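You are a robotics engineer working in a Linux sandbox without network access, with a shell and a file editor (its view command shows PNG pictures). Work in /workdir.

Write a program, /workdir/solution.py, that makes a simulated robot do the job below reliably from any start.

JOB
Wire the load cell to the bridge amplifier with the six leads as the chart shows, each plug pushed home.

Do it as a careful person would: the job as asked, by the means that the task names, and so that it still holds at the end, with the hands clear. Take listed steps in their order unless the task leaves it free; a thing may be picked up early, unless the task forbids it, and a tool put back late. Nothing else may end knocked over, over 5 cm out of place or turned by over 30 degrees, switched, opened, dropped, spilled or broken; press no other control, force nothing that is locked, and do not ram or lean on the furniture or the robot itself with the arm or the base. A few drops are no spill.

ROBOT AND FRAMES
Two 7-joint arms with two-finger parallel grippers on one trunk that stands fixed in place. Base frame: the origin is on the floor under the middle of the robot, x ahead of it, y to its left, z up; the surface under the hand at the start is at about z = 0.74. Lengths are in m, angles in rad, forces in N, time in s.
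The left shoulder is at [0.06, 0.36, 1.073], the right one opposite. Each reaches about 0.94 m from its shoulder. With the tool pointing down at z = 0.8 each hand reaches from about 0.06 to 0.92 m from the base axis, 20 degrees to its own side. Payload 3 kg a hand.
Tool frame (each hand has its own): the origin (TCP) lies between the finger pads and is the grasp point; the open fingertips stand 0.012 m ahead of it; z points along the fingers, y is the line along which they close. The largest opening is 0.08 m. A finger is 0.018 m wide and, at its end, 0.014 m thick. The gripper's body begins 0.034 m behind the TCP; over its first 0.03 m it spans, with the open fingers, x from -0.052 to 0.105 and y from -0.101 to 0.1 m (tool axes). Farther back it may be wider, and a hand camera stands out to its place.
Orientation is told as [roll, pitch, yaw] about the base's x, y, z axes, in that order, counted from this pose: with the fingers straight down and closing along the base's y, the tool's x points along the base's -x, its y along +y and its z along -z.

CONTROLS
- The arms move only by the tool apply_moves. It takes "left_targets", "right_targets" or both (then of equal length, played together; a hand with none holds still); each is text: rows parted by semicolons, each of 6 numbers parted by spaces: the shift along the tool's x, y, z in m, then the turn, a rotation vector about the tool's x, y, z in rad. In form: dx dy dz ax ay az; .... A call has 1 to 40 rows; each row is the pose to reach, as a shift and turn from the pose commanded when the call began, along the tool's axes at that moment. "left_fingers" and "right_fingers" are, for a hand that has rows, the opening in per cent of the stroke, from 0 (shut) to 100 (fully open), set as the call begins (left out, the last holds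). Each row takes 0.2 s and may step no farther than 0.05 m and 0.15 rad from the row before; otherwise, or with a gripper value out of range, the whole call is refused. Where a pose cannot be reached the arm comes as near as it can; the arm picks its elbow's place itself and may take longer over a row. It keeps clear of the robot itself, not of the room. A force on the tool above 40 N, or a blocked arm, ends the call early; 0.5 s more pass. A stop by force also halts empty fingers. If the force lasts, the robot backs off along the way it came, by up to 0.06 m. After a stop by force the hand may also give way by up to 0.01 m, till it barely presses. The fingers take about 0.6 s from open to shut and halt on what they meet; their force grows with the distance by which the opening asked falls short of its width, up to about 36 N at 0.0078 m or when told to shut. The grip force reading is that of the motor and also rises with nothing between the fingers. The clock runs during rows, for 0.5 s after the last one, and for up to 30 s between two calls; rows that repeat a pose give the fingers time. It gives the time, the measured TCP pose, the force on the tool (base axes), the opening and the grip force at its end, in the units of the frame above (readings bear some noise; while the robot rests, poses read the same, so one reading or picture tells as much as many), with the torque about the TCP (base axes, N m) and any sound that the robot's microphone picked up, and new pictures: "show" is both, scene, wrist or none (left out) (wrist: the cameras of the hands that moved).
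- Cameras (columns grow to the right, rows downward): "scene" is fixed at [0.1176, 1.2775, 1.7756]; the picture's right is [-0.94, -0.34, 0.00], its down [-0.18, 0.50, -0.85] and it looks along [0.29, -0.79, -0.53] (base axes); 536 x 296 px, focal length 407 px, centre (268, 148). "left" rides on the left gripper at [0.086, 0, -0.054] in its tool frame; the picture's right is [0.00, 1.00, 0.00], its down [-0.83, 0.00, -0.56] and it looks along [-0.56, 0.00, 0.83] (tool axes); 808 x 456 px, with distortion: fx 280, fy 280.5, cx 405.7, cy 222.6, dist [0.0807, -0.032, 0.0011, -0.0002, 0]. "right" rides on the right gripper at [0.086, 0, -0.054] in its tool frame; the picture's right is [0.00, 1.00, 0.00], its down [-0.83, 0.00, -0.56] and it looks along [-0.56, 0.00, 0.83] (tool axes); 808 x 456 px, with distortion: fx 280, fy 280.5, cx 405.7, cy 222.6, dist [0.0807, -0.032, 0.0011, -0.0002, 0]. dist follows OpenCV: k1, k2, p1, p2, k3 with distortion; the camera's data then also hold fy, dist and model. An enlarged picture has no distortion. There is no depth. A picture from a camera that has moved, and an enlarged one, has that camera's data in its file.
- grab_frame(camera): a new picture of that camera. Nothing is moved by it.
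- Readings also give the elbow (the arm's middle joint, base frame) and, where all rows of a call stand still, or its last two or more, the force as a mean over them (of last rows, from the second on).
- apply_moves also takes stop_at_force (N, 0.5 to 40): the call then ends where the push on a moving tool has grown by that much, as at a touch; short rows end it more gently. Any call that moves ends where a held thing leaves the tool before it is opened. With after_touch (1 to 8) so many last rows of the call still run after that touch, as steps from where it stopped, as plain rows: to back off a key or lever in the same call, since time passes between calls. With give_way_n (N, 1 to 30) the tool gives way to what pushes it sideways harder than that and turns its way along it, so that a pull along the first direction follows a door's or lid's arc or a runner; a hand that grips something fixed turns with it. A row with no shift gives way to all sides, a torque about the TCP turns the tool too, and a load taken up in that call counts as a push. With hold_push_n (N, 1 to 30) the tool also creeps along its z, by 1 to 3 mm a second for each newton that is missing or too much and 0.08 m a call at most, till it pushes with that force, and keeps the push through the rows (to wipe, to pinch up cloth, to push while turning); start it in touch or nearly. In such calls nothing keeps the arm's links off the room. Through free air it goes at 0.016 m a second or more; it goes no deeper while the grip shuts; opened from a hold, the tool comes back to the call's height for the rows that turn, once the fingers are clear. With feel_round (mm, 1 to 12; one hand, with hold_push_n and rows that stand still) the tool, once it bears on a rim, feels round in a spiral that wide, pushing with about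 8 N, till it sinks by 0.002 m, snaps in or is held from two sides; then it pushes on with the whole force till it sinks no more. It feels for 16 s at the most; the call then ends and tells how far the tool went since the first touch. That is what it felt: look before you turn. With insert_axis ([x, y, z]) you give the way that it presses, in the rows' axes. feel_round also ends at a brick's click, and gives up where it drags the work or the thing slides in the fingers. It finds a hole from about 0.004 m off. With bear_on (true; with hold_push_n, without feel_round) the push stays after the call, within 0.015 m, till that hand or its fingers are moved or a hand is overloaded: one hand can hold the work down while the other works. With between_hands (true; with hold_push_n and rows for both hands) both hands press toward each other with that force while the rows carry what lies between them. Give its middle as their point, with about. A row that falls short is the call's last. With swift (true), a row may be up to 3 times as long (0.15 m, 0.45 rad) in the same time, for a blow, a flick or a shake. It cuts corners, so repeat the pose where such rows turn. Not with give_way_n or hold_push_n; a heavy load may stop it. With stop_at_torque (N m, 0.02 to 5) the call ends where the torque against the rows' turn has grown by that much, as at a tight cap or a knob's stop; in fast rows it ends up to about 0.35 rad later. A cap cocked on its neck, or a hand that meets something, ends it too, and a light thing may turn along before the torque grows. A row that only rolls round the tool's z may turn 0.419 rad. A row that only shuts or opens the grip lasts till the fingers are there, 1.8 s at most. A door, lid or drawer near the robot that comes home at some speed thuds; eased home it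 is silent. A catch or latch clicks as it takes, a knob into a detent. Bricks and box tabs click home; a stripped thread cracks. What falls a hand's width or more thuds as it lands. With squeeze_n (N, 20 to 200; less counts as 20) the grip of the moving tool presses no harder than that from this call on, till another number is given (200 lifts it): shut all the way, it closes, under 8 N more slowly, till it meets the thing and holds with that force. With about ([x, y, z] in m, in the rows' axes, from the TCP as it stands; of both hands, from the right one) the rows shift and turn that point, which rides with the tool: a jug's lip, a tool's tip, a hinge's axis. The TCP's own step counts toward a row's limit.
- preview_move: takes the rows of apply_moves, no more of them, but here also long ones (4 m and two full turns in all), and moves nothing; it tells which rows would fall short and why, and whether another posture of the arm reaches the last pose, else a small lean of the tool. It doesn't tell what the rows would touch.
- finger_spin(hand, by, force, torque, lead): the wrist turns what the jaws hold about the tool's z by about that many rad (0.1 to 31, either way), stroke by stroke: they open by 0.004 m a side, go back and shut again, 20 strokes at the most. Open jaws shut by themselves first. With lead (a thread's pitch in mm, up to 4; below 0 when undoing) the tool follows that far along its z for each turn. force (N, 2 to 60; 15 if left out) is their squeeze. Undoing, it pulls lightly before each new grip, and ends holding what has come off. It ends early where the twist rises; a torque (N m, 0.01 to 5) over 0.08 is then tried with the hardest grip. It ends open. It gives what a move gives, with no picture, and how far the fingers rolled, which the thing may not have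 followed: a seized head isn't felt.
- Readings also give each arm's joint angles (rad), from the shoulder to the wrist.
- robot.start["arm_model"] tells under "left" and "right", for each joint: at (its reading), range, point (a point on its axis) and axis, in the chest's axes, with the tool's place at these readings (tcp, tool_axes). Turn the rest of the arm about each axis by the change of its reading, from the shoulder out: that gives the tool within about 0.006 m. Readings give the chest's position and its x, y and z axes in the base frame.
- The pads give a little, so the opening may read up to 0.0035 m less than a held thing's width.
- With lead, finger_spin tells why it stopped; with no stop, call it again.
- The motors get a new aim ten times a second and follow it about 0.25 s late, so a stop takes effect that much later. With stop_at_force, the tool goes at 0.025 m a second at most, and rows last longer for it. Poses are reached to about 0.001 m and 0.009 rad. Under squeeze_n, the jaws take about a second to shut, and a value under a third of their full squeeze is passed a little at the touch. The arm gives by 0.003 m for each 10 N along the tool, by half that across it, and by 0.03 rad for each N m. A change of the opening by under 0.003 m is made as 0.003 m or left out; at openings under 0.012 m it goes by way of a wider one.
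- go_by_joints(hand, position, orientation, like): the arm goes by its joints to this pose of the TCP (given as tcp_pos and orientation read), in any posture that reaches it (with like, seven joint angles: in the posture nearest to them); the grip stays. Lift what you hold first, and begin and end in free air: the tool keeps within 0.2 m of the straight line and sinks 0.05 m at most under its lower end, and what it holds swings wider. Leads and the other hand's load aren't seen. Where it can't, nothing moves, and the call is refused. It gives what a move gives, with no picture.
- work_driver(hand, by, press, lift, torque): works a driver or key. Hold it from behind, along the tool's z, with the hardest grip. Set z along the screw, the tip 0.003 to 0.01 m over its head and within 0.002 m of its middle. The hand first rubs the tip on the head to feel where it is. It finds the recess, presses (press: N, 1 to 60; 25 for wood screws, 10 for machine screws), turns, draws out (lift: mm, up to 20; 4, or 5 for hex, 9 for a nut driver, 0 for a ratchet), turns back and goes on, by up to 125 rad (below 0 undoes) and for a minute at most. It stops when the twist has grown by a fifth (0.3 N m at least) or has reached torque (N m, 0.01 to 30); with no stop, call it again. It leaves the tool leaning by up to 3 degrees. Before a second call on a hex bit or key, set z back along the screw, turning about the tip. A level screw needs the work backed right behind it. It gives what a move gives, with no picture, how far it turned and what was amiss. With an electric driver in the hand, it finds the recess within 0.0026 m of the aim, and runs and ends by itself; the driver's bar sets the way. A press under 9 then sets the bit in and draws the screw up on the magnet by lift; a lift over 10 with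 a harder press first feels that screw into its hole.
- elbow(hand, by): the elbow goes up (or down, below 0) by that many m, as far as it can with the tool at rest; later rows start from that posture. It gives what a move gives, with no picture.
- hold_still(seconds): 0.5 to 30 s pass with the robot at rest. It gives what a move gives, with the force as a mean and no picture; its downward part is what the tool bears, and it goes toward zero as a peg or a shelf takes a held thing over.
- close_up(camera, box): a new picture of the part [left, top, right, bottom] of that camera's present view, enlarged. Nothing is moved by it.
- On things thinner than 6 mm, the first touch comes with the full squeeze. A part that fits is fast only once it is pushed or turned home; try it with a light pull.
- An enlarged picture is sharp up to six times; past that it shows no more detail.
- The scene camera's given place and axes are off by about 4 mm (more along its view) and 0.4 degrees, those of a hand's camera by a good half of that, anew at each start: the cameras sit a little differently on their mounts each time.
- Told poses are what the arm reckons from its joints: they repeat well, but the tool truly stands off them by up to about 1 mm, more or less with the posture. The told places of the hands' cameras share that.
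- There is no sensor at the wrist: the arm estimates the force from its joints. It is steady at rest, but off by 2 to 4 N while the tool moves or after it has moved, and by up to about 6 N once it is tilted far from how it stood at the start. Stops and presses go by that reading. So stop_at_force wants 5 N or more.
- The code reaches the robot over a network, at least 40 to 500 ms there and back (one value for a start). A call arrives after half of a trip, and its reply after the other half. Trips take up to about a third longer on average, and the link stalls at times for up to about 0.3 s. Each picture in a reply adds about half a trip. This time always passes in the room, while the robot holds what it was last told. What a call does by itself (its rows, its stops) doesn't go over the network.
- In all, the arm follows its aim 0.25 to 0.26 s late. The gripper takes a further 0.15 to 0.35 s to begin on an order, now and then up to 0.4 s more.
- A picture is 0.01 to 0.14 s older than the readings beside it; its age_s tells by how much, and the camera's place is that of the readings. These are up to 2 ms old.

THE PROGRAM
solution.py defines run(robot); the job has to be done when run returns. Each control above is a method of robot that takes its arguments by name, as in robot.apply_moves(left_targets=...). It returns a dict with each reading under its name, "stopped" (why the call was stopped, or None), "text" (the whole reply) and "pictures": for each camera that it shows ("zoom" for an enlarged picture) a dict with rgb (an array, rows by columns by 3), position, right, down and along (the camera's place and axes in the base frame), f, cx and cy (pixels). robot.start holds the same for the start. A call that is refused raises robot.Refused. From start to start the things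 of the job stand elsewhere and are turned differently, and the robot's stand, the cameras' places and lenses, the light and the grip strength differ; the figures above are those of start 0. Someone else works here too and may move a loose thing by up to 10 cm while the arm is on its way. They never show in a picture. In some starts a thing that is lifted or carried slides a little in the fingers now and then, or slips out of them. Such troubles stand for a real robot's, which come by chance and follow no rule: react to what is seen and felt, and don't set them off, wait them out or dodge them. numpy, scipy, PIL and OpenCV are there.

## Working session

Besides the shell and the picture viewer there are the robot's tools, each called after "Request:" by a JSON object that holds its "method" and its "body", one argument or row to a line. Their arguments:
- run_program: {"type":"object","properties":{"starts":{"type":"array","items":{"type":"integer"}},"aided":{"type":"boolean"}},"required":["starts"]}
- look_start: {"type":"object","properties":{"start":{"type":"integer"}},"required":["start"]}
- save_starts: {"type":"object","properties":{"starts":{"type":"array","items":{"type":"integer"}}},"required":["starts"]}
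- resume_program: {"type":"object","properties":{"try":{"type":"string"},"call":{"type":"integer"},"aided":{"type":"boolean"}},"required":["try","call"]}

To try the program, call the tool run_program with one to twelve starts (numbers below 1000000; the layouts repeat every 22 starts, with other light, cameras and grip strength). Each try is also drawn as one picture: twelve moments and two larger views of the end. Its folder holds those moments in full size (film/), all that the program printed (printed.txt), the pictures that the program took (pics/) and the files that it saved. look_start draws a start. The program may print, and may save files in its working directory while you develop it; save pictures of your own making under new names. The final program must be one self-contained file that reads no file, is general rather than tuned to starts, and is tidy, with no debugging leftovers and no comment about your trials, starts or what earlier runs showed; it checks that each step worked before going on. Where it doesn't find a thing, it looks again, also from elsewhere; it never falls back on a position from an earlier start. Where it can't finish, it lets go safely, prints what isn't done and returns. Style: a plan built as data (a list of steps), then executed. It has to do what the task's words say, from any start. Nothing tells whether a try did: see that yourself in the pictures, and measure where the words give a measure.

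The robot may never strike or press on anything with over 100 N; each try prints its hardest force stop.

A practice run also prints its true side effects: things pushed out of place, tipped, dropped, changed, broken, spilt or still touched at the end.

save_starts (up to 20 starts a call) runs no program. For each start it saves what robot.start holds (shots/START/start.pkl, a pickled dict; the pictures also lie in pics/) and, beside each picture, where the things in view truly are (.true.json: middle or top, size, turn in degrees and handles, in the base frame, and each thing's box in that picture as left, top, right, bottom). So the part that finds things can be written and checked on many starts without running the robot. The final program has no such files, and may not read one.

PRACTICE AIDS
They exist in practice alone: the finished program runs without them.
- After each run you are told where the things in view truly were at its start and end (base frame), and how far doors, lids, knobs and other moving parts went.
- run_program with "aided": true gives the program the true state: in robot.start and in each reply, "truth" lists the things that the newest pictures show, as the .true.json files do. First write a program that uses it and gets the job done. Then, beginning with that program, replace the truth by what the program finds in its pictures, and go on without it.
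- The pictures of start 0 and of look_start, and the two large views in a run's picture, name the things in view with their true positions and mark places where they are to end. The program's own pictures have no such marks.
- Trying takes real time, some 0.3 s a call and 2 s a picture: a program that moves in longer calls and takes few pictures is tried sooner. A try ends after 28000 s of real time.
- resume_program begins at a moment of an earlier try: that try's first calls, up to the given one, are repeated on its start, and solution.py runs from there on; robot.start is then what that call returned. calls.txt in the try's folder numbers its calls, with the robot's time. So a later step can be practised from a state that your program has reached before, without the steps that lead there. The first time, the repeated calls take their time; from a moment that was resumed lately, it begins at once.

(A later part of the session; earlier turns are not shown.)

```bash
cd /workdir && cat src/10_head.py src/20_picture.py src/30_box.py src/40_leads.py
```

```text
"""Wire the load cell to the bridge amplifier with the six leads of the hook-up chart."""

from dataclasses import dataclass, field

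import cv2
import numpy as np
from scipy import ndimage
from scipy.optimize import least_squares
from scipy.sparse.csgraph import shortest_path
from scipy.spatial.transform import Rotation

# The hook-up chart (load cell socket, lead, amplifier socket) and the panels' labels from left to right.
CHART = [("1", "red", "EXC+"), ("2", "blue", "SEN+"), ("3", "green", "SIG+"),
         ("4", "white", "SIG-"), ("5", "yellow", "SEN-"), ("6", "black", "EXC-")]
LABELS = {"cell": ["1", "2", "3", "4", "5", "6"],
          "amplifier": ["EXC+", "EXC-", "SEN+", "SEN-", "SIG+", "SIG-"]}
COLOURS = [colour for _, colour, _ in CHART]

# Sizes of the things, in m.
BENCH = 0.74
BOX_WIDTH, BOX_DEPTH = 0.236, 0.10
BOX_HEIGHT = {"cell": 0.083, "amplifier": 0.107}
SOCKET_PITCH, SOCKET_HEIGHT, SOCKET_RADIUS = 0.037, 0.040, 0.0093
PIN, BODY, SLEEVE = 0.014, 0.030, 0.007
PLUG_RADIUS, CORD_LENGTH = 0.006, 0.45

HANDS = ("left", "right")
UP = np.array([0.0, 0.0, 1.0])
FINGERS_DOWN = np.diag([-1.0, 1.0, -1.0])
CAMERA_MOUNT = np.array([0.0857, 0.0, -0.0547])
CAMERA_AXES = np.array([[0.0, 1.0, 0.0], [-0.8268, 0.0, -0.5624], [-0.5624, 0.0, 0.8268]])
STROKE = 0.08
rad = np.radians


def unit(v):
    return np.asarray(v, float) / np.linalg.norm(v)


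def heading(yaw):
    return np.array([np.cos(yaw), np.sin(yaw), 0.0])


def wrap(angle):
    return (angle + np.pi) % (2 * np.pi) - np.pi


def attitude(yaw, tilt=0.0, roll=0.0):
    """Tool axes with the camera trailing the heading `yaw` and the fingers swung ahead by `tilt`."""
    return Rotation.from_euler("yxz", [-tilt, roll, yaw]).as_matrix() @ FINGERS_DOWN


# ---------------------------------------------------------------- pictures

class Picture:
    """A camera picture with the geometry that ties it to the base frame."""

    def __init__(self, data, error=np.zeros(6), tool=np.eye(3)):
        """`error` is the camera's shift and turn on its mount, along the axes `tool`."""
        self.rgb = np.asarray(data["rgb"], np.float32)
        self.axes = Rotation.from_rotvec(tool @ error[3:]).apply([data["right"], data["down"], data["along"]])
        self.position = np.asarray(data["position"], float) + tool @ error[:3]
        self.hidden = np.zeros(self.rgb.shape[:2], np.uint8)
        self.f = np.array([data["f"], data.get("fy") or data["f"]], float)
        self.centre = np.array([data["cx"], data["cy"]], float)
        self.dist = np.zeros(5) if data.get("dist") is None else np.asarray(data["dist"], float)
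        self.size = np.array(self.rgb.shape[1::-1])

    def pixels(self, points):
        """Pixel of each point; points that the lens cannot see fall far outside the picture."""
        local = (np.asarray(points, float) - self.position) @ self.axes.T
        depth = np.maximum(local[..., 2], 1e-4)
        x, y = local[..., 0] / depth, local[..., 1] / depth
        r2 = x * x + y * y
        if self.dist.any():
            k1, k2, p1, p2, k3 = self.dist
            gain = 1 + r2 * (k1 + r2 * (k2 + r2 * k3))
            x, y = (x * gain + 2 * p1 * x * y + p2 * (r2 + 2 * x * x),
                    y * gain + p1 * (r2 + 2 * y * y) + 2 * p2 * x * y)
        return np.where((r2 < 3.0)[..., None], np.stack([x, y], -1) * self.f + self.centre, -1e4)

    def rays(self, pixels):
        matrix = np.array([[self.f[0], 0, self.centre[0]], [0, self.f[1], self.centre[1]], [0, 0, 1]])
        flat = cv2.undistortPointsIter(np.asarray(pixels, float).reshape(-1, 1, 2), matrix, self.dist,
                                       None, None, (3, 30, 1e-9)).reshape(-1, 2)
        return np.c_[flat, np.ones(len(flat))] @ self.axes

    def slide(self, points, origin, normal):
        """The points moved along their lines of sight into a plane."""
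        sight = np.asarray(points, float) - self.position
        return self.position + sight * ((origin - self.position) @ normal / (sight @ normal))[..., None]

    def shows(self, points, margin=1):
        pixels = self.pixels(points)
        return ((pixels >= margin) & (pixels <= self.size - 1 - margin)).all(-1)

    def sample(self, points, layer=None):
        """Colours (or values of `layer`) at a two-dimensional array of points; 0 outside the picture."""
        return cv2.remap(self.rgb if layer is None else layer, self.pixels(points).astype(np.float32),
                         None, cv2.INTER_LINEAR)

    def hide(self, corners):
        """Mark what lies behind the convex body with these corners as not seen."""
        blend = np.linspace(0, 1, 9)[:, None, None, None]
        pixels = self.pixels(corners[:, None] * blend + corners[None, :] * (1 - blend)).reshape(-1, 2)
        pixels = pixels[pixels[:, 0] > -9e3]
        if len(pixels) > 2:
            cv2.fillConvexPoly(self.hidden, cv2.convexHull(pixels.round().astype(np.int32)), 1)


def corners(low, high):
    return np.array([[x, y, z] for x in (low[0], high[0]) for y in (low[1], high[1]) for z in (low[2], high[2])])


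def tool_pose(data):
    """Place and axes of the tool whose camera took this (not enlarged) picture."""
    axes = np.array([data["right"], data["down"], data["along"]]).T @ CAMERA_AXES
    return np.asarray(data["position"]) - axes @ CAMERA_MOUNT, axes


def mount_error(data, opening):
    """How a hand camera sits on its mount, from where it sees the edges of the finger pads."""
    picture, (place, axes) = Picture(data), tool_pose(data)
    shade = np.log(cv2.GaussianBlur(picture.rgb.mean(-1), (0, 0), 0.7) + 10)
    offsets = np.arange(-21, 21.1, 0.25)
    shifts = np.stack(np.meshgrid(offsets, offsets), -1).reshape(-1, 1, 2)
    run = np.linspace(0.001, 0.013, 20)[:, None]
    marks, seen = [], []
    for side in (1, -1):
        corner = np.array([0.009, side * (opening / 2 + 0.0093), -0.0056])
        edges = np.r_[corner + run * [0, 0, 1], corner - [0, side * 0.001, 0] - run * [1, 0, 0]]
        finger, pad = (cv2.remap(shade, (picture.pixels(place + (edges + [0, side * d, 0]) @ axes.T) + shifts)
                                 .astype(np.float32), None, cv2.INTER_LINEAR) for d in (0.0007, -0.0007))
        score = np.sqrt((finger - pad).reshape(len(shifts), 2, -1).mean(-1).clip(0).prod(-1))
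        marks.append(place + axes @ corner)
        seen.append(picture.pixels(marks[-1]) + np.average(shifts[:, 0], 0, (score - 0.85 * score.max()).clip(1e-12)))

    def residuals(error):
        return np.r_[(Picture(data, error, axes).pixels(marks) - seen).ravel() / 0.25, error[:3] / 0.002, error[3:] / 0.004]

    return least_squares(residuals, np.zeros(6), x_scale=0.001).x


def peaks(score, least, spacing):
    """Row and column of the local maxima over `least`, the highest first."""
    top = cv2.dilate(score, np.ones((spacing, spacing), np.uint8))
    found = np.argwhere((score >= top) & (score > least))
    return found[np.argsort(-score[found[:, 0], found[:, 1]])]


# ---------------------------------------------------------------- the two instruments

SOCKET_OFFSETS = (2.5 - np.arange(6)) * SOCKET_PITCH


@dataclass
class Box:
    """An instrument, placed by the middle of its socket row; `yaw` is the heading into its panel."""
    name: str
    middle: np.ndarray
    yaw: float
    slope: float = 0.0

    @property
    def inward(self):
        return heading(self.yaw)

    @property
    def leftward(self):
        return heading(self.yaw + np.pi / 2)

    def at(self, inward, leftward, height):
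        """A point given from the foot of the panel's middle."""
        foot = np.array([self.middle[0], self.middle[1], BENCH])
        return foot + inward * self.inward + leftward * self.leftward + height * UP

    def world(self, points):
        return self.at(0, 0, 0) + np.asarray(points) @ np.array([self.inward, self.leftward, UP])

    def local(self, points):
        return (np.asarray(points) - self.at(0, 0, 0)) @ np.array([self.inward, self.leftward, UP]).T

    def sockets(self):
        return self.middle + SOCKET_OFFSETS[:, None] * (self.leftward + self.slope * UP)

    def blocks(self):
        """Low and high corners, in the box's frame, of the blocks that it is made of."""
        case = ([0, -BOX_WIDTH / 2, 0], [BOX_DEPTH, BOX_WIDTH / 2, BOX_HEIGHT[self.name]])
        if self.name == "cell":
            return np.array([case, ([0.037, -0.06, 0], [0.063, 0.09, 0.12]), ([0.02, -0.075, 0], [0.08, -0.013, 0.122])])
        return np.array([case, ([-0.013, -0.104, 0.074], [0, -0.082, 0.098])])

    def distance(self, points):
        local = self.local(points)
        return np.min([np.linalg.norm(np.maximum(low - local, local - high).clip(0), axis=-1) for low, high in self.blocks()], 0)


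def socket_template(name, step):
    offsets = np.arange(-0.012, 0.01201, step)
    radius = np.hypot(*np.meshgrid(offsets, offsets))
    disc, panel = (1.0, 0.25) if name == "cell" else (0.5, 1.0)
    shade = np.select([radius < 0.0023, radius < SOCKET_RADIUS - 0.0008, radius < SOCKET_RADIUS], [0.2, disc, 0.15], panel)
    return cv2.GaussianBlur(shade.astype(np.float32), (0, 0), 1.0)


def find_box(picture, name):
    """Search a picture for a whole row of six sockets of this instrument."""
    step, level = 0.001, np.array([0, 0, BENCH + SOCKET_HEIGHT])
    template = socket_template(name, step)
    ys, zs = np.arange(-0.6, 0.6, step), level[2] + np.arange(-0.024, 0.0241, step)
    spots = []
    for x in np.arange(0.60, 0.98, 0.015):
        grid = np.stack(np.broadcast_arrays(x, ys[None, :], zs[:, None]), -1)
        strip = picture.sample(grid)
        score = cv2.matchTemplate(strip[..., :2].mean(-1), template, cv2.TM_CCOEFF_NORMED)
        for row, column in peaks(score, 0.55, 15):
            patch = strip[row:row + len(template), column:column + len(template)]
            panel = np.median(patch[:, [0, -1]].reshape(-1, 3), axis=0)
            if patch.sum(-1).min() > 0 and (panel[2] > 1.4 * panel[0]) == (name == "cell"):
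                spot = grid[row + len(template) // 2, column + len(template) // 2]
                spots.append([*picture.slide(spot, level, UP), score[row, column]])
    if len(spots) < 6:
        return None
    spots = np.array(spots)
    apart = np.linalg.norm(spots[:, None, :3] - spots[None, :, :3], axis=-1)
    spots = spots[~((apart < 0.012) & (spots[None, :, 3] > spots[:, None, 3])).any(1)]
    best, best_score = None, 3.0
    for first in spots[:, :3]:
        for last in spots[:, :3]:
            span = first - last
            if abs(np.linalg.norm(span) / (5 * SOCKET_PITCH) - 1) > 0.09 or span[1] < 1.5 * abs(span[0]):
                continue
            miss = np.linalg.norm(np.linspace(first, last, 6)[:, None] - spots[None, :, :3], axis=-1)
            score = np.where(miss < 0.004, spots[:, 3], 0).max(1).sum()
            if score > best_score:
                scale = 5 * SOCKET_PITCH / np.linalg.norm(span)
                middle = picture.position + ((first + last) / 2 - picture.position) * scale
                best, best_score = Box(name, middle, np.arctan2(-span[0], span[1])), score
    return best


def vacant(picture, box, index):
    """Whether the picture plainly shows this socket with no plug in it."""
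    offsets = np.arange(-9, 10) * 0.001
    patch = picture.sample(box.sockets()[index] + offsets[None, :, None] * box.leftward + offsets[:, None, None] * UP)
    return cv2.matchTemplate(patch[..., :2].mean(-1), socket_template(box.name, 0.001)[5:-5, 5:-5], cv2.TM_CCOEFF_NORMED).max() > 0.67


def find_ring(picture, box, guess, reach):
    """Middle of the socket ring near `guess` on the panel, or None; a plug may hide a part of it."""
    step = 0.00025
    offsets = np.arange(-reach - 0.012, reach + 0.012, step)
    grid = guess + offsets[None, :, None] * box.leftward + offsets[:, None, None] * UP
    if not picture.shows(guess + 0.011 * np.array([box.leftward, -box.leftward, UP, -UP])).all():
        return None
    colour = np.log(cv2.GaussianBlur(picture.sample(grid), (0, 0), 1.2) + 8)
    panel = colour[..., 2] - colour[..., 0] if box.name == "cell" else colour.mean(-1)
    slope = np.stack(np.gradient(panel)[::-1], -1)
    slope /= np.linalg.norm(slope, axis=-1, keepdims=True) + 0.02
    span = np.arange(-44, 45) * step
    outward = np.stack(np.meshgrid(span, span), -1)
    radius = np.linalg.norm(outward, axis=-1, keepdims=True) + 1e-9
    weight = np.exp(-0.5 * ((radius - SOCKET_RADIUS) / 0.0003) ** 2)
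    score = cv2.matchTemplate(slope.astype(np.float32), (outward / radius * weight / weight.sum()).astype(np.float32),
                              cv2.TM_CCORR)
    if score.max() < 0.3:
        return None
    row, column = ndimage.center_of_mass(np.maximum(score - 0.85 * score.max(), 0))
    return guess + (offsets[44] + column * step) * box.leftward + (offsets[44] + row * step) * UP


def fit_box(box, pictures, reach=0.006):
    """The box's place fitted to the socket rings that the pictures show near it, or None."""
    seen = [(picture, index, ring) for picture in pictures for index, socket in enumerate(box.sockets())
            for ring in [find_ring(picture, box, socket, reach)] if ring is not None]
    if len({index for _, index, _ in seen}) < 3:
        return None

    def misses(x):
        sockets = Box(box.name, x[:3], x[3], x[4]).sockets()
        return np.array([np.cross(unit(ring - picture.position), sockets[index] - picture.position)
                         for picture, index, ring in seen])

    def residuals(x):
        return np.r_[misses(x).ravel() / 0.0002, (x[2] - BENCH - SOCKET_HEIGHT) / 0.003, x[4] / 0.004]

    x = least_squares(residuals, np.r_[box.middle, box.yaw, box.slope], loss="soft_l1", x_scale=0.001).x
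    if np.median(np.linalg.norm(misses(x), axis=1)) > 0.001:
        return None
    return Box(box.name, x[:3], x[3], x[4])


# ---------------------------------------------------------------- leads on the bench

# Brightness, red over green and blue over green of each lead, as logarithms of its ratio to the mat.
TINTS = {"red": (-0.45, 1.1, 0.0), "blue": (-0.5, -0.3, 0.58), "green": (-0.45, -0.6, -0.43),
         "white": (0.45, 0.13, 0.06), "yellow": (-0.2, 0.3, -1.05), "black": (-1.0, 0.11, 0.05)}


@dataclass
class Plug:
    """A plug lying on the bench: the middle of its body and the heading of its pin."""
    colour: str
    centre: np.ndarray
    yaw: float
    score: float

    def at(self, ahead):
        return self.centre + ahead * heading(self.yaw)


def distinct(plugs):
    """The plugs from the plainest on, without those that were found twice."""
    kept = []
    for plug in sorted(plugs, key=lambda plug: -plug.score):
        if all(min(np.linalg.norm(plug.centre - other.at(d)) for d in (-0.02, -0.01, 0, 0.01)) > 0.009 for other in kept):
            kept.append(plug)
    return kept


def colour_shares(rgb, mat):
    """For each lead, how much of its colour (0 to 1) the pixels have."""
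    ratio = np.log(rgb + 4) - np.log(mat + 4)
    weight = np.array([0.5, 1.0, 1.0], np.float32)
    tint = np.stack([ratio.mean(-1), ratio[..., 0] - ratio[..., 1], ratio[..., 2] - ratio[..., 1]], -1) * weight
    known = np.array(list(TINTS.values()), np.float32) * weight
    length = np.linalg.norm(known, axis=1)
    along = tint @ (known.T / length)
    across = np.sqrt(((tint ** 2).sum(-1, keepdims=True) - along ** 2).clip(0))
    share = np.where((along == along.max(-1, keepdims=True)) & (across < 0.7 * along + 0.05), along / length, 0)
    shares = dict(zip(TINTS, np.moveaxis(share, -1, 0)))
    shares["black"] = (shares["black"] - 0.25) / 0.65
    return {colour: np.ascontiguousarray(share.clip(0, 1), np.float32) for colour, share in shares.items()}


def wider_than(mask, cells):
    disc = cv2.getStructuringElement(cv2.MORPH_ELLIPSE, (cells, cells))
    return cv2.morphologyEx(mask.astype(np.uint8), cv2.MORPH_OPEN, disc) > 0


class Plan:
    """A picture redrawn as a plan of a part of the bench, split into the colours of the leads."""

    def __init__(self, picture, centre, reach, step):
        self.eye, self.step = picture.position, step
        self.origin = np.asarray(centre[:2]) - reach
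        counts = np.round(np.broadcast_to(2 * np.asarray(reach) / step, 2)).astype(int)
        x, y = (self.origin[i] + step * np.arange(counts[i]) for i in (0, 1))
        self.grid = np.stack(np.broadcast_arrays(x[:, None], y[None, :], BENCH + PLUG_RADIUS), -1)
        self.rgb = picture.sample(self.grid)
        self.seen = picture.sample(self.grid, (1 - picture.hidden).astype(np.float32)) > 0.99
        self.slant = np.linalg.norm(self.grid[..., :2] - self.eye[:2], axis=-1) / (self.eye[2] - BENCH)
        self.seen &= self.slant < 1.6
        mat, bulky = self.background()
        self.seen &= ~bulky
        self.shares = {colour: share * self.seen for colour, share in colour_shares(self.rgb, mat).items()}

    def background(self):
        """The colour that the bare mat has all over the plan, and where things bulkier than a lead cover it."""
        stride = max(1, round(0.003 / self.step))
        size = self.rgb.shape[1::-1]
        coarse = cv2.resize(self.rgb, None, fx=1 / stride, fy=1 / stride, interpolation=cv2.INTER_AREA)
        seen = cv2.resize(self.seen.astype(np.float32), coarse.shape[1::-1], interpolation=cv2.INTER_AREA) > 0.99
        ratio = np.log(coarse + 4) - np.log(np.median(coarse[seen], axis=0) + 4 if seen.any() else 1)
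        bare = seen & (np.ptp(ratio, axis=-1) < 0.09) & (abs(ratio.mean(-1)) < 0.7)
        nearest = ndimage.distance_transform_edt(~bare, return_distances=False, return_indices=True)
        smooth = cv2.medianBlur(coarse[tuple(nearest)].astype(np.uint8), 15).astype(np.float32)
        bulky = ndimage.binary_propagation(wider_than(~bare, 13), mask=wider_than(~bare, 7))
        return cv2.resize(smooth, size), cv2.resize(bulky.astype(np.uint8), size) > 0

    def sample(self, layer, points):
        cells = (np.asarray(points)[..., :2] - self.origin) / self.step
        return ndimage.map_coordinates(layer, np.moveaxis(cells, -1, 0), order=1, output=np.float32)

    def outline_score(self, colour, poses):
        """How well the outline of a plug's body fits the colour at each pose (x, y, yaw)."""
        poses = np.atleast_2d(poses)
        ahead = np.stack([np.cos(poses[:, 2]), np.sin(poses[:, 2])], -1)[:, None]
        aside = ahead[..., ::-1] * [-1, 1]
        lean = (poses[:, None, :2] - self.eye[:2]) / (self.eye[2] - BENCH - PLUG_RADIUS)
        lean_ahead, lean_aside = ((lean * axis).sum(-1, keepdims=True) for axis in (ahead, aside))
        stretch = np.hypot(1, lean_aside)
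        flank = PLUG_RADIUS * (stretch * aside + lean_ahead * lean_aside / stretch * ahead)
        run = np.linspace(-0.4, 0.4, 9)[:, None] * BODY * ahead
        arc = np.linspace(-0.8, 0.8, 4)[:, None]
        cap = BODY / 2 * ahead + PLUG_RADIUS * (np.sin(arc) * aside + np.cos(arc) * np.sign(lean_ahead) * lean)
        edge = np.concatenate([run + flank, run - flank, cap, -cap[:, [0, 3, 0, 3]]], 1) + poses[:, None, :2]
        out = np.concatenate([np.repeat(way, n, 1) for way, n in ((aside, 9), (-aside, 9), (ahead, 4), (-ahead, 4))], 1)
        gaps = np.array([0.6, 1.3])[:, None, None, None] * (0.001 + self.step)
        contrast = self.sample(self.shares[colour], edge - gaps * out) - self.sample(self.shares[colour], edge + gaps * out)
        contrast = contrast.mean(0)
        sides = np.stack([contrast[:, :9].mean(1), contrast[:, 9:18].mean(1)])
        return 0.35 * sides.min(0) + 0.35 * sides.mean(0) + 0.3 * contrast[:, 18:].mean(1)

    def best_outline(self, colour, poses):
        nudges = np.stack(np.meshgrid(*[[-1, 0, 1]] * 3), -1).reshape(-1, 3) * [0.001, 0.001, 0.06]
        for scale in (1, 1, 0.5, 0.5, 0.25, 0.25, 0.12):
            scores = self.outline_score(colour, poses)
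            x, y, yaw = poses[scores.argmax()]
            poses = np.array([x, y, yaw]) + scale * nudges
        return Plug(colour, np.array([x, y, BENCH + PLUG_RADIUS]) + 0.0005 * heading(yaw), wrap(yaw), scores.max())

    def tail(self, colour, centre, yaw):
        """How plainly a sleeve and a cord leave the body towards `yaw`."""
        run = np.linspace(0.004, 0.034, 16)[:, None, None]
        bend = np.linspace(-12, 12, 25)[:, None] * run ** 2
        points = centre + (BODY / 2 + run) * heading(yaw) + bend * heading(yaw + np.pi / 2)
        return self.sample(self.shares[colour], points).mean(0).max()

    def plugs(self, colour):
        """The plugs of this colour that the plan shows, the plainest first."""
        size = round(0.010 / self.step) | 1
        around = np.stack(np.meshgrid(np.linspace(-0.009, 0.009, 7), [-0.002, 0, 0.002],
                                      np.arange(0, 2 * np.pi, rad(10))), -1).reshape(-1, 3)
        ahead, aside, yaw = around.T
        around = np.stack([ahead * np.cos(yaw) - aside * np.sin(yaw), ahead * np.sin(yaw) + aside * np.cos(yaw), yaw], -1)
        found = []
        for row, column in peaks(cv2.blur(self.shares[colour], (size, size)), 0.4, 2 * size + 1)[:40]:
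            plug = self.best_outline(colour, around + self.grid[row, column] * [1, 1, 0])
            before, behind = (self.tail(colour, plug.centre, plug.yaw + turn) for turn in (0, np.pi))
            if before > behind:
                plug = self.best_outline(colour, np.array([[*plug.at(d)[:2], plug.yaw + np.pi] for d in np.linspace(-0.005, 0.005, 11)]))
            if plug.score > 0.25 and max(before, behind) > 0.15:
                found.append(plug)
        return distinct(found)


class Survey:
    """What several plans of the whole bench show together."""

    def __init__(self, plans):
        self.plans, self.grid, self.step, self.sample = plans, plans[0].grid, plans[0].step, plans[0].sample
        best = np.argmin([np.where(plan.seen, plan.slant, np.inf) for plan in plans], 0)
        self.seen = np.any([plan.seen for plan in plans], 0)
        self.shares = {colour: np.choose(best, [plan.shares[colour] for plan in plans]) for colour in COLOURS}

    def plugs(self, colour):
        return distinct([plug for plan in self.plans for plug in plan.plugs(colour)])

    def clutter(self, but=None):
        return np.max([share for colour, share in self.shares.items() if colour != but], 0)

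    def cord(self, colour):
        """Points along a lead's cord, and the cord's heading at each."""
        share = cv2.GaussianBlur(self.shares[colour], (0, 0), 0.002 / self.step)
        dx, dy = np.gradient(share)
        (dxx, dxy), dyy = np.gradient(dx), np.gradient(dy, axis=1)
        cells = np.argwhere((share > 0.15) & (share > 0.93 * cv2.dilate(share, np.ones((3, 3), np.uint8))))
        _, picked = np.unique(cells // round(0.007 / self.step), axis=0, return_index=True)
        cells = tuple(cells[picked].T)
        return self.grid[cells], 0.5 * np.arctan2(2 * dxy[cells], dxx[cells] - dyy[cells])


def along_cord(start, points):
    """The way from `start` to each point by short hops between points."""
    chain = np.r_[[start], points]
    hops = np.linalg.norm(chain[:, None] - chain[None], axis=-1)
    return shortest_path(np.where(hops < 0.022, hops, 0), indices=0)[1:]
```

```bash
cd /workdir && cat src/50_hands.py src/60_grips.py src/65_held.py
```

```text
# ---------------------------------------------------------------- the robot

SIDE = {"left": 1, "right": -1}
OTHER = {"left": "right", "right": "left"}


class Setback(Exception):
    """A step did not work out, and may be tried again."""


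def pose(place, yaw=0.0, tilt=0.0, roll=0.0):
    return np.array([*place, yaw, tilt, roll], float)


def shifted(start, shift):
    return start + np.r_[shift, 0, 0, 0]


def camera_pose(place, yaw, tilt):
    """The tool's pose that brings its camera to a place."""
    return pose(place - attitude(yaw, tilt) @ CAMERA_MOUNT, yaw, tilt)


class Hands:
    """Moves and pictures. A pose is x, y, z, yaw, tilt and roll; the yaw counts the wrist's whole turn."""

    def __init__(self, robot):
        self.robot, self.reply, self.heard = robot, robot.start, ""
        chest = np.array(robot.start["chest position"])
        self.shoulder = {hand: chest + robot.start["arm_model"][hand]["point"][0] for hand in HANDS}
        self.mount = {hand: mount_error(robot.start["pictures"][hand], self.opening(hand)) for hand in HANDS}

    def opening(self, hand):
        return self.reply[hand + "_grip_width"]

    def holds(self, hand):
        return 0.001 < self.opening(hand) < 0.014

    def twisted(self, hand):
        return abs(self.reply[hand + "_joint angles"][2]) > 0.7

    def force(self, hand):
        return np.array(self.reply[hand + "_wrist_force"])

    def bearing(self, hand, place):
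        return np.arctan2(*(place[:2] - self.shoulder[hand][:2])[::-1])

    def pose(self, hand):
        place = np.array(self.reply[hand + "_tcp_pos"])
        tilt, roll, yaw = Rotation.from_euler("xyz", self.reply[hand + "_orientation"]).as_euler("yxz")
        wrist = self.bearing(hand, place) + SIDE[hand] * self.reply[hand + "_joint angles"][6]
        return pose(place, wrist + wrap(yaw - wrist), -tilt, roll)

    def unwound(self, hand, target):
        """The same pose with its yaw counted from the middle of the wrist's range."""
        middle = self.bearing(hand, target) - SIDE[hand] * rad(45)
        return pose(target[:3], middle + wrap(target[3] - middle), *target[4:])

    def slack(self, hand, target):
        """How far the arm is from being stretched out at this pose."""
        axis = attitude(*target[3:])[:, 2]
        arm = target[:3] - 0.207 * axis - self.shoulder[hand]
        return 0.7194 - np.hypot(np.linalg.norm(np.cross(arm, axis)) - 0.088, arm @ axis)

    @staticmethod
    def rows(start, poses):
        axes = attitude(*start[3:])
        steps = [np.r_[(p[:3] - start[:3]) @ axes, Rotation.from_matrix(axes.T @ attitude(*p[3:])).as_rotvec()] for p in poses]
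        return "; ".join(" ".join(f"{value:.5f}" for value in step) for step in steps)

    @staticmethod
    def path(start, waypoints, speed):
        poses = []
        for first, last in zip([start, *waypoints], waypoints):
            count = max(np.linalg.norm(last[:3] - first[:3]) / (0.2 * speed), np.linalg.norm(last[3:] - first[3:]) / 0.13, 1)
            poses.extend(np.linspace(first, last, int(np.ceil(count)) + 1)[1:])
        return poses

    def call(self, control, **arguments):
        self.reply = getattr(self.robot, control)(**arguments)
        self.heard += "".join(line for line in self.reply["text"].splitlines() if line.startswith("heard"))

    def move_both(self, routes, speed=0.22, opening=None, **options):
        """Take each hand through its waypoints; tells whether nothing stopped them."""
        starts = {hand: self.pose(hand) for hand in routes}
        paths = {hand: self.path(starts[hand], route or [starts[hand]], speed) for hand, route in routes.items()}
        count = max(map(len, paths.values()))
        for first in range(0, count, 40):
            for hand, path in paths.items():
                poses = (path + [path[-1]] * (count - len(path)))[first:first + 40]
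                options[hand + "_targets"] = self.rows(starts[hand], poses)
                starts[hand] = poses[-1]
                if opening is not None:
                    options[hand + "_fingers"] = 100 * opening / STROKE
            self.call("apply_moves", **options)
            if self.reply["stopped"]:
                return False
        return True

    def move(self, hand, *waypoints, **options):
        return self.move_both({hand: waypoints}, **options)

    def untwist(self, hand, place):
        """Go to a place, fingers down, in the posture that the arm began in."""
        self.call("go_by_joints", hand=hand, position=place.tolist(), orientation=[0, 0, 0],
                  like=self.robot.start[hand + "_joint angles"])

    def picture(self, hand, around=None):
        """A picture by this hand's camera, enlarged to the points `around` if there are any."""
        if around is None:
            data = self.robot.grab_frame(camera=hand)["pictures"][hand]
        else:
            data = self.robot.close_up(camera=hand, box=self.frame(hand, around))["pictures"]["zoom"]
        place, axes = self.pose(hand)[:3], attitude(*self.pose(hand)[3:])
        picture = Picture({**data, "position": place + axes @ CAMERA_MOUNT}, self.mount[hand], axes)
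        for side in (1, -1):
            finger = np.r_[corners([-0.01, -0.001, -0.006], [0.01, 0.016, 0.012]), corners([-0.012, 0, -0.04], [0.012, 0.028, -0.02])]
            picture.hide(place + (finger + [0, self.opening(hand) / 2, 0]) * [1, side, 1] @ axes.T)
        return picture

    def frame(self, hand, points):
        """The box round these points in the present view of a hand's camera."""
        place, axes = self.pose(hand)[:3], attitude(*self.pose(hand)[3:])
        right, down, along = CAMERA_AXES @ axes.T
        view = Picture({**self.robot.start["pictures"][hand], "position": place + axes @ CAMERA_MOUNT,
                        "right": right, "down": down, "along": along})
        pixels = view.pixels(points)
        pixels = pixels[pixels[:, 0] > -9e3].clip(0, view.size - 1)
        return [int(value) for value in (*pixels.min(0), *pixels.max(0))]


# ---------------------------------------------------------------- where the hand can take hold

TILT = rad(25)              # leans the gripper's body away from the panels
GRIP_BEHIND = 0.009         # from the middle of a plug's body back to the tool's origin
GRIP_HEIGHT = 0.0098        # from a gripped plug's axis up to the tool's origin
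TRAVEL = BENCH + 0.14       # height at which a hand clears the instruments
HOIST = BENCH + 0.52        # height at which a lead that is held by one plug hangs free
OVERHANG = 0.05             # how far a cord stands out from the fingers before it hangs down
PARKED = {hand: pose([0.52, 0.47 * SIDE[hand], 1.10]) for hand in HANDS}
LEAST_TILT = {"cell": rad(15), "amplifier": rad(22)}

# Where the tool touches an instrument to lean it (in the instrument's frame), and its yaw and tilt there.
TIPPING_HOLDS = {("cell", 1): ((0.021, 0.012, 0.107), rad(10), rad(45)),
                 ("cell", -1): ((0.0765, 0.007, 0.113), rad(20), rad(33)),
                 ("amplifier", 1): ((-0.015, -0.015, 0.097), 0.0, rad(45))}


def cloud(low, high):
    axes = [np.linspace(a, b, int((b - a) / 0.012) + 2) for a, b in zip(low, high)]
    return np.stack(np.meshgrid(*axes), -1).reshape(-1, 3)


# Fingers, slide rail, body, connector and camera of a hand, in its tool frame.
HAND = np.concatenate([cloud([-0.01, -0.04, -0.034], [0.01, 0.04, 0.0]), cloud([-0.02, -0.1, -0.05], [0.02, 0.1, -0.034]),
                       cloud([-0.03, -0.103, -0.12], [0.03, 0.103, -0.06]), cloud([-0.052, -0.03, -0.12], [-0.03, 0.03, -0.043]),
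                       cloud([0.075, -0.016, -0.08], [0.105, 0.016, -0.046])])


@dataclass
class Grip:
    """A way to take hold of a lead. The plug that is meant lies `tail` along the cord, ahead unless `backward`."""
    hand: str
    pose: np.ndarray
    opening: float
    plug: Plug
    cost: float
    tail: float = 0.0
    backward: bool = False
    skew: float = 0.0


def lowest(tilt):
    """Height of the tool's origin with the fingertips just off the bench."""
    return BENCH + 0.012 * np.cos(tilt) + 0.009 * abs(np.sin(tilt)) + 0.0012


def plug_pose(plug, backward=False, tilt=TILT, skew=0.0):
    place = plug.centre if backward else plug.at(-GRIP_BEHIND)
    return pose([*place[:2], lowest(tilt)], plug.yaw + np.pi * backward + skew, tilt)


def socket_pose(box, index, lie=np.zeros(4)):
    """The tool's pose with its plug home in a socket. `lie` is the plug's shift and pitch against a good grip."""
    tilt = np.clip(TILT - lie[3], LEAST_TILT[box.name], rad(43))
    axes = attitude(box.yaw, tilt) @ attitude(0, TILT).T
    middle = box.sockets()[index] - BODY / 2 * box.inward - 0.008 * (tilt - TILT + lie[3]) * UP
    return pose(middle - axes @ (lie[:3] + [GRIP_BEHIND, 0, -GRIP_HEIGHT]), box.yaw, tilt)


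def tipping_poses(box, way):
    """Poses in which shut fingers come to an instrument, and lean it backward (1) or forward (-1) on two feet."""
    touch, yaw, tilt = TIPPING_HOLDS[box.name, way]
    pivot = np.array([BOX_DEPTH / 2 + way * 0.041, 0, 0])
    ahead = np.array([way, 0, 0])
    places = [touch - 0.007 * ahead, touch + 0.003 * ahead,
              pivot + Rotation.from_euler("y", way * rad(12)).apply(touch - pivot) + 0.004 * ahead]
    return [pose(box.world(place), box.yaw + yaw, tilt) for place in places]


def finger_ground(target, inner, opening):
    """The patches of bench on which the fingers come down and close."""
    ahead, aside = np.meshgrid(np.linspace(-0.010, 0.011, 12), np.linspace(inner, opening / 2 + 0.016, 10))
    aside = np.array([aside, -aside])
    return target[:3] + ahead[..., None] * heading(target[3]) + aside[..., None] * heading(target[3] + np.pi / 2)


class Planner:
    """Chooses grips and free spots from a survey."""

    def __init__(self, hands, boxes, survey, bench, tried):
        self.hands, self.boxes, self.survey, self.bench, self.tried = hands, boxes, survey, bench, tried
        self.clutter = survey.clutter()
        self.off_boxes = np.min([box.distance(survey.grid) for box in boxes.values()], 0)
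        behind = survey.grid[..., 0] > min(box.middle[0] for box in boxes.values()) + 0.05
        self.off_others = ndimage.distance_transform_edt(bench | ~behind | (self.off_boxes < 0.04)) * survey.step

    def room(self, target):
        """The least gap between a hand at this pose and the things that stand on the bench."""
        points = target[:3] + HAND @ attitude(*target[3:]).T
        inside = points.clip(self.survey.grid[0, 0], self.survey.grid[-2, -2])
        return min(self.survey.sample(self.off_others, inside).min() - 0.008, *(box.distance(points).min() for box in self.boxes.values()))

    def strain(self, hand, target):
        """From 0 for an easy pose of the arm to 1 and more for one that it cannot be trusted to reach."""
        twist = abs(wrap(target[3] - self.hands.bearing(hand, target) + SIDE[hand] * rad(45)))
        slack = self.hands.slack(hand, target)
        wrist = target[:3] - 0.1 * attitude(*target[3:])[:, 2]
        apart = np.linalg.norm((wrist - PARKED[OTHER[hand]][:3])[:2])
        return max((0.09 - slack) / 0.08, (slack - 0.38) / 0.06, (twist - rad(115)) / rad(40), (0.30 - apart) / 0.05, 0)

    def litter(self, layer, target, inner, opening):
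        """The share of the fingers' ground that is covered; what lies at its outer edge is only nudged aside."""
        covered = self.survey.sample(layer, finger_ground(target, inner, opening)) > 0.35
        return np.average(covered.mean((0, 2)), weights=[1] * 7 + [0.6, 0.3, 0.15])

    def girth(self, colour, target, opening):
        """How much of a lead's colour lies between the open fingers, as a width."""
        ahead, aside = np.meshgrid(np.linspace(-0.011, 0.011, 8), np.linspace(-1, 1, 21) * (opening / 2 + 0.002))
        between = target[:3] + ahead[..., None] * heading(target[3]) + aside[..., None] * heading(target[3] + np.pi / 2)
        return self.survey.sample(self.survey.shares[colour], between).mean() * np.ptp(aside)

    def grips(self, target, opening, plug, cost, **kind):
        if self.room(target) < 0.005:
            return []
        cost += 1.5 * sum(grip.plug.colour == plug.colour and np.linalg.norm((grip.pose - target)[:2]) < 0.012 for grip in self.tried)
        return [Grip(hand, self.hands.unwound(hand, target), opening, plug, cost + self.strain(hand, target), **kind)
                for hand in HANDS if self.strain(hand, target) < 1]

    def plug_grips(self, plug, backward=False):
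        grips = []
        for tilt in (0.0, TILT) if backward else (TILT,):
            for skew, opening in ((0, 0.018), (rad(20), 0.025), (rad(-20), 0.025)):
                target = plug_pose(plug, backward, tilt, skew)
                cost = 30 * self.litter(self.clutter, target, opening / 2, opening) + backward + 2 * abs(skew)
                grips += self.grips(target, opening, plug, cost + 25 * max(0.5 - plug.score, 0), backward=backward, skew=skew)
        return grips

    def cord_grips(self, plug):
        points, yaws = self.survey.cord(plug.colour)
        tails = along_cord(plug.centre, points)
        others, grips = self.survey.clutter(but=plug.colour), []
        strand = np.percentile([self.girth(plug.colour, pose(point, yaw), 0.016) for point, yaw in zip(points, yaws)] or [1], 30)
        for point, yaw, tail in zip(points, yaws, tails):
            if not 0.04 < tail < 0.33:
                continue
            nearer = points[np.where(np.linalg.norm(points - point, axis=1) < 0.022, tails, np.inf).argmin()]
            yaw += np.pi * ((nearer - point) @ heading(yaw) < 0)
            for skew, opening in ((0, 0.016), (rad(35), 0.028), (rad(-35), 0.028)):
                for backward in (False, True):
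                    target = pose([*point[:2], lowest(rad(10))], yaw + skew + np.pi * backward, rad(10))
                    litter = self.litter(others, target, 0, opening) + self.litter(self.clutter, target, opening / 2, opening)
                    doubled = max(self.girth(plug.colour, target, opening) * np.cos(skew) / strand - 1.3, 0)
                    grips += self.grips(target, opening, plug, 1.5 + 30 * litter + 8 * doubled + 5 * tail + abs(skew) / 2,
                                        tail=tail, backward=backward)
        return grips

    def any_grips(self, plug):
        return self.plug_grips(plug) + self.plug_grips(plug, backward=True) + self.cord_grips(plug)

    def curl(self, plug, other):
        """To which side of a plug (1 is left) the bend in its cord brings the lead's other plug."""
        points, _ = self.survey.cord(plug.colour)
        halfway = points[abs(along_cord(plug.centre, points) - 0.235) < 0.015]
        bend = halfway.mean(0) if len(halfway) else plug.at(-0.22)
        return 1 if np.cross(plug.centre - bend, other.centre - bend)[2] > 0 else -1

    def pinning(self, plugs):
        """Name of the instrument under which the cord between these two plugs vanishes, or None."""
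        points, _ = self.survey.cord(plugs[0].colour)
        traced = np.isfinite([along_cord(plug.centre, points) for plug in plugs])
        gaps = {name: box.distance(points[traced.any(0)]).min(initial=1) for name, box in self.boxes.items()}
        name = min(gaps, key=gaps.get)
        return name if gaps[name] < 0.03 and not traced.all(0).any() else None

    def drawing_out(self, grip, other, box):
        """The pose to which a pinned lead is drawn along the bench, so that it lies stretched from its other plug."""
        start = shifted(grip.pose, 0.02 * UP)
        best = unit(heading(other.yaw) - box.inward)
        ends = [other.centre + 0.42 * heading(yaw) for yaw in np.arange(0, 2 * np.pi, rad(3))]
        ends = [end for end in ends if end[0] > 0.36 and abs(end[1]) < 0.5]
        space = self.survey.sample(self.space(other.colour), np.array(ends)).clip(0, 0.05)
        for index in np.argsort(-space - 0.2 * (ends - other.centre) @ best):
            end = pose([*ends[index][:2], start[2]], *start[3:])
            if self.passable(grip.hand, np.linspace(start, end, 9)[2:]):
                return start, end
        raise Setback(f"there is no room to draw out the {other.colour} lead")

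    def space(self, colour):
        """How far each place of the bench is from anything but this lead."""
        return ndimage.distance_transform_edt(self.bench & (cv2.blur(self.survey.clutter(but=colour), (3, 3)) < 0.25)) * self.survey.step

    def landings(self, colour, side, near, anchor=None):
        """Bare places where a plug of this lead may be laid, the best first.

        The plug points ahead or to the `side` to which its cord curls. The cord is to reach `anchor` without crossing it.
        """
        space = self.space(colour)
        spots = self.survey.grid[::8, ::8].reshape(-1, 3)
        base = (-0.02 * np.linalg.norm(spots - near, axis=1) - (0.14 - self.survey.sample(self.off_boxes, spots)).clip(0)
                - (0.42 - spots[:, 0]).clip(0) - (spots[:, 0] - 0.68).clip(0) - 0.15 * (abs(spots[:, 1]) - 0.2).clip(0))
        found = []
        for yaw in side * rad([75, 40, 0]):
            score = base + np.min([self.survey.sample(space, spots + d * heading(yaw)) for d in (-0.015, 0.015)], 0).clip(0, 0.06)
            if anchor is not None:
                run = (anchor - spots + 0.1 * heading(yaw)) * [1, 1, 0]
                length = np.linalg.norm(run, axis=1)
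                beside = 0.1 * side * np.cross(run, heading(yaw))[:, 2] / length
                score -= (length - 0.27).clip(0) + 0.5 * (0.06 - beside).clip(0)
            found += [Plug(colour, spots[i], yaw, score[i]) for i in np.argsort(-score)[:150]]
        return sorted(found, key=lambda plug: -plug.score)

    def passable(self, hand, poses):
        return all(self.strain(hand, target) < 1 and (target[2] > TRAVEL or self.room(target) > 0.01) for target in poses)

    def laying_out(self, grip, side, anchor):
        """Poses that let the free plug of a lead, held by its other plug, touch down and tip over on a bare place."""
        for plug in self.landings(grip.plug.colour, side, grip.plug.centre, anchor):
            over = pose([*(plug.at(0.04) + OVERHANG * heading(0))[:2], HOIST], 0, TILT)
            poses = [over, shifted(over, -0.13 * heading(plug.yaw) - 0.15 * UP)]
            if self.passable(grip.hand, poses):
                log("landing", plug)
                return poses
        raise Setback(f"there is no room to lay out the {grip.plug.colour} lead")

    def laying_down(self, grip, side, anchor):
        """Poses that lay the plug that a grip is meant for on a bare place, and end on the bench."""
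        overhang = min(grip.tail, OVERHANG)
        for plug in self.landings(grip.plug.colour, side, grip.plug.centre, anchor):
            for outward in plug.yaw + (rad([90, -90]) if grip.tail > 0.14 else np.zeros(1)):
                place = plug.at(0.03 * (grip.tail > 0.08)) - overhang * heading(outward)
                over = self.hands.unwound(grip.hand, pose([*place[:2], BENCH + grip.tail + 0.04],
                                                          outward + np.pi * grip.backward, grip.pose[4]))
                down = shifted(over, (overhang - grip.tail) * heading(plug.yaw) + (lowest(over[4]) + 0.002 - over[2]) * UP)
                if self.passable(grip.hand, [over, down]):
                    log("landing", plug)
                    return over, down
        raise Setback(f"there is no room to lay down the {grip.plug.colour} lead")


# ---------------------------------------------------------------- a plug between the fingers

# Arcs of a plug that its hand's camera sees: place along the plug, radius, and angles from the top to either side.
RIMS = [(BODY / 2 - 0.001, PLUG_RADIUS, np.linspace(0.1, 1.0, 14)), (0.001 - BODY / 2, PLUG_RADIUS, np.linspace(1.7, 2.65, 14)),
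        (-BODY / 2, 0.004, np.linspace(0.2, 1.7, 7)), (-BODY / 2 - 0.009, 0.0026, np.linspace(0.2, 1.7, 7))]


def held_plug(picture, tool):
    """How a plug lies in the fingers, against a good grip: its shift ahead, leftward and up, and its pitch."""
    axes = attitude(*tool[3:]) @ attitude(0, TILT).T
    middle = tool[:3] + axes @ [GRIP_BEHIND, 0, -GRIP_HEIGHT]
    colour = np.log(cv2.GaussianBlur(picture.rgb, (0, 0), 1.5) + 12)
    along, radius, angle = np.array([(x, r, side * a) for x, r, angles in RIMS for a in angles for side in (1, -1)]).T
    outward = np.stack([0 * angle, np.sin(angle), np.cos(angle)], -1)

    def scores(lies):
        pitch = lies[:, 3:]
        axis = lies[:, None, :3] + np.stack([along * np.cos(pitch), 0 * along * pitch, along * np.sin(pitch)], -1)
        axis[..., 0] -= radius * outward[:, 2] * np.sin(pitch)
        inner, outer = (picture.sample(middle + (axis + (radius + d)[:, None] * outward) @ axes.T, colour) for d in (-0.0002, 0.0002))
        return np.tanh(np.linalg.norm(inner - outer, axis=-1) / 0.25).mean(1) - ((lies / [0.02, 0.005, 0.02, 0.9]) ** 2).sum(1)

    lies = np.stack(np.meshgrid([-0.002, 0.001, 0.004], [-0.0003, 0, 0.0003], np.arange(-0.004, 0.007, 0.0002),
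                                rad(np.arange(-15, 15.1, 0.6))), -1).reshape(-1, 4)
    nudges = np.stack(np.meshgrid(*[[-1, -0.5, 0, 0.5, 1]] * 4), -1).reshape(-1, 4) * [0.002, 0.0002, 0.0005, 0.015]
    for scale in (1, 1, 0.5, 0.25, 0):
        score = scores(lies)
        lies = lies[score.argmax()] + scale * nudges
    return lies[0], score.max()
```

```bash
cd /workdir && cut -c1-260 runs/041_start2/log.txt | head -70
```

```text
[15 14s] green [<green 0.619,0.048 101d s0.73>, <green 0.665,0.054 100d s0.68>]
[15 14s] direct cell <right 0.621,0.040 81d/25 cost 0.70 tail 0.00 > 
[20 24s] landing <green 0.584,0.000 -75d s0.06>
[28 57s] lie [ 2.8 -0.1  0.6  0. ] 0.7681
[44 74s]   push 11.0:1 9.3:1 8.1:5 6.8:9 4.8:6 3.8:8 3.5:11 3.0:13 2.6:17 2.3:19 2.2:22 1.5:25 NO [-24.1  -9.2   1.1] 0.0007
[64 93s]   push 4.0:0 4.0:7 3.9:9 3.8:13 3.8:17 3.8:18 3.5:24 2.5:24 1.3:27 -0.3:24 -0.3:27 -1.3:28 -3.0:26 -3.9:29 -4.7:29 NO [-28.3 -12.6   3.1] 0.0006
[83 113s]   push 4.0:1 4.1:8 4.0:10 4.0:14 3.9:18 3.8:21 3.4:25 2.8:27 0.4:24 0.3:28 -2.0:27 -2.0:28 -3.7:28 -5.0:26 NO [-25.2  -6.6  -0.1] 0.001
[101 132s]   push 4.0:1 4.0:7 4.0:9 4.0:14 3.9:16 3.8:23 3.7:25 2.7:26 2.2:27 1.1:28 -0.2:28 -0.6:29 -5.2:20 NO [-19.6  -8.5   3.2] 0.0007
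[104 136s] trouble the green plug did not go home
[104 136s] PRINT the green plug did not go home
[109 147s] inspect 1 0 0 0
[118 163s]   push 4.0:0 3.9:6 3.9:10 3.9:11 3.9:15 2.7:16 SNAP [-15.7   2.4  -0.1] 0.0006
[124 170s] green [<green 0.602,0.011 -47d s0.66>]
[124 170s] direct amplifier <right 0.596,0.017 -47d/25 cost 0.29 tail 0.00 > 
[135 189s] lie [-1.2 -0.   0.9 -0.6] 0.7415
[147 202s]   push 11.2:0 9.2:1 7.9:3 7.5:6 4.7:6 4.6:7 3.7:10 3.1:12 NO [-12.5  -1.1   0.3] 0.0
[151 209s]   felt 0.0004 5.0
[157 215s]   set [-0.0002  0.0002  0.0007] 22.5181 0.0107
[167 226s]    ! stopped in row 1 (right hand): the force on the tool passed its limit at 44 N (the readings are from after the stop); the commanded pose is now the measured one []
[169 229s] trouble a move was stopped: stopped in row 1 (right hand): the force on the tool passed its limit at 44 N (the readings are from after the stop); the commanded pose is now the measured one
[169 229s] PRINT a move was stopped: stopped in row 1 (right hand): the force on the tool passed its limit at 44 N (the readings are from after the stop); the commanded pose is now the measured one
[174 240s] inspect 2 1 1 0
[181 254s]   push 3.6:0 3.5:5 3.5:10 3.4:14 NO [-13.7  -0.7   0.9] 0.0005
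[185 260s]   felt 0.0004 3.4
[191 266s]   set [ 0.0006 -0.0004  0.0008] 22.2881 0.0106
[210 285s]   lever 20.6d/-44.5:14,16 21.1d/-44.9:19,19 21.7d/-45.2:15,15 22.3d/-45.7:18,20 22.6d/-46.0:20,20 22.8d/-46.0:2,3 23.4d/-46.6:7,6 24.0d/-47.2:14,10 24.6d/-47.6:17,12 25.3d/-48.2:21,14 26.0d/-48.9:22,15 27.2d/-49.9:19,16 NO
[214 292s]   felt 0.0004 4.7
[220 298s]   set [0.0001 0.0003 0.0002] 22.2881 0.0109
[233 312s]    ! stopped in row 1 (right hand): the force on the tool passed its limit at 40 N (the readings are from after the stop); the commanded pose is now the measured one []
[235 315s] PRINT a move was stopped: stopped in row 1 (right hand): the force on the tool passed its limit at 40 N (the readings are from after the stop); the commanded pose is now the measured one
[239 322s] inspect 2 1 1 0
[245 336s]   push 3.9:0 3.8:4 3.8:11 NO [-10.6  -1.3   1. ] 0.0006
[251 342s] white [<white 0.665,-0.240 90d s0.82>, <white 0.619,-0.243 92d s0.82>]
[251 342s] direct amplifier <right 0.665,-0.249 90d/25 cost 0.00 tail 0.00 > 
[256 352s] landing <white 0.524,0.048 75d s0.04>
[264 391s] lie [ 0.8  0.4  1.6 -8.2] 0.6335
[282 409s]   push 12.4:6 12.4:9 10.4:6 10.3:9 8.3:6 6.2:8 6.0:10 3.4:8 2.5:7 0.9:6 0.5:8 -2.2:4 -2.7:9 -5.3:6 NO [-5.7 -1.5 -1. ] -0.0008
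[286 417s]   felt -0.0031 0.2
[290 421s]   set [0.0002 0.0002 0.001 ] 22.4027 0.0
[308 440s]   lever 20.2d/-45.7:6,12 21.6d/-46.4:7,15 22.3d/-46.4:10,14 23.2d/-46.6:14,16 24.1d/-46.3:15,16 25.0d/-46.6:15,16 25.6d/-46.7:17,18 26.5d/-46.6:18,18 NO
[312 449s]   felt -0.0045 0.7
[318 455s]   set [-0.0002 -0.0002  0.0012] 22.4027 0.0
[336 474s]   lever 20.2d/-45.6:4,13 21.5d/-45.8:8,14 22.5d/-46.1:12,15 23.4d/-46.4:15,15 24.0d/-46.4:16,17 24.9d/-46.5:16,17 25.7d/-46.8:16,17 26.4d/-46.7:16,19 NO
[340 482s]   felt -0.005 0.4
[346 488s]   set [ 0.0003 -0.0003  0.0008] 22.2881 0.0
[364 507s]   lever 20.4d/-45.4:6,13 21.5d/-45.8:10,16 22.5d/-46.0:15,18 23.3d/-46.1:12,17 24.2d/-46.2:14,18 24.9d/-46.4:17,19 25.5d/-46.6:18,18 26.5d/-46.8:18,17 NO
[367 511s] trouble the white plug did not go home
[367 511s] PRINT the white plug did not go home
[367 511s] real 712.4793 cpu 8.0288
```

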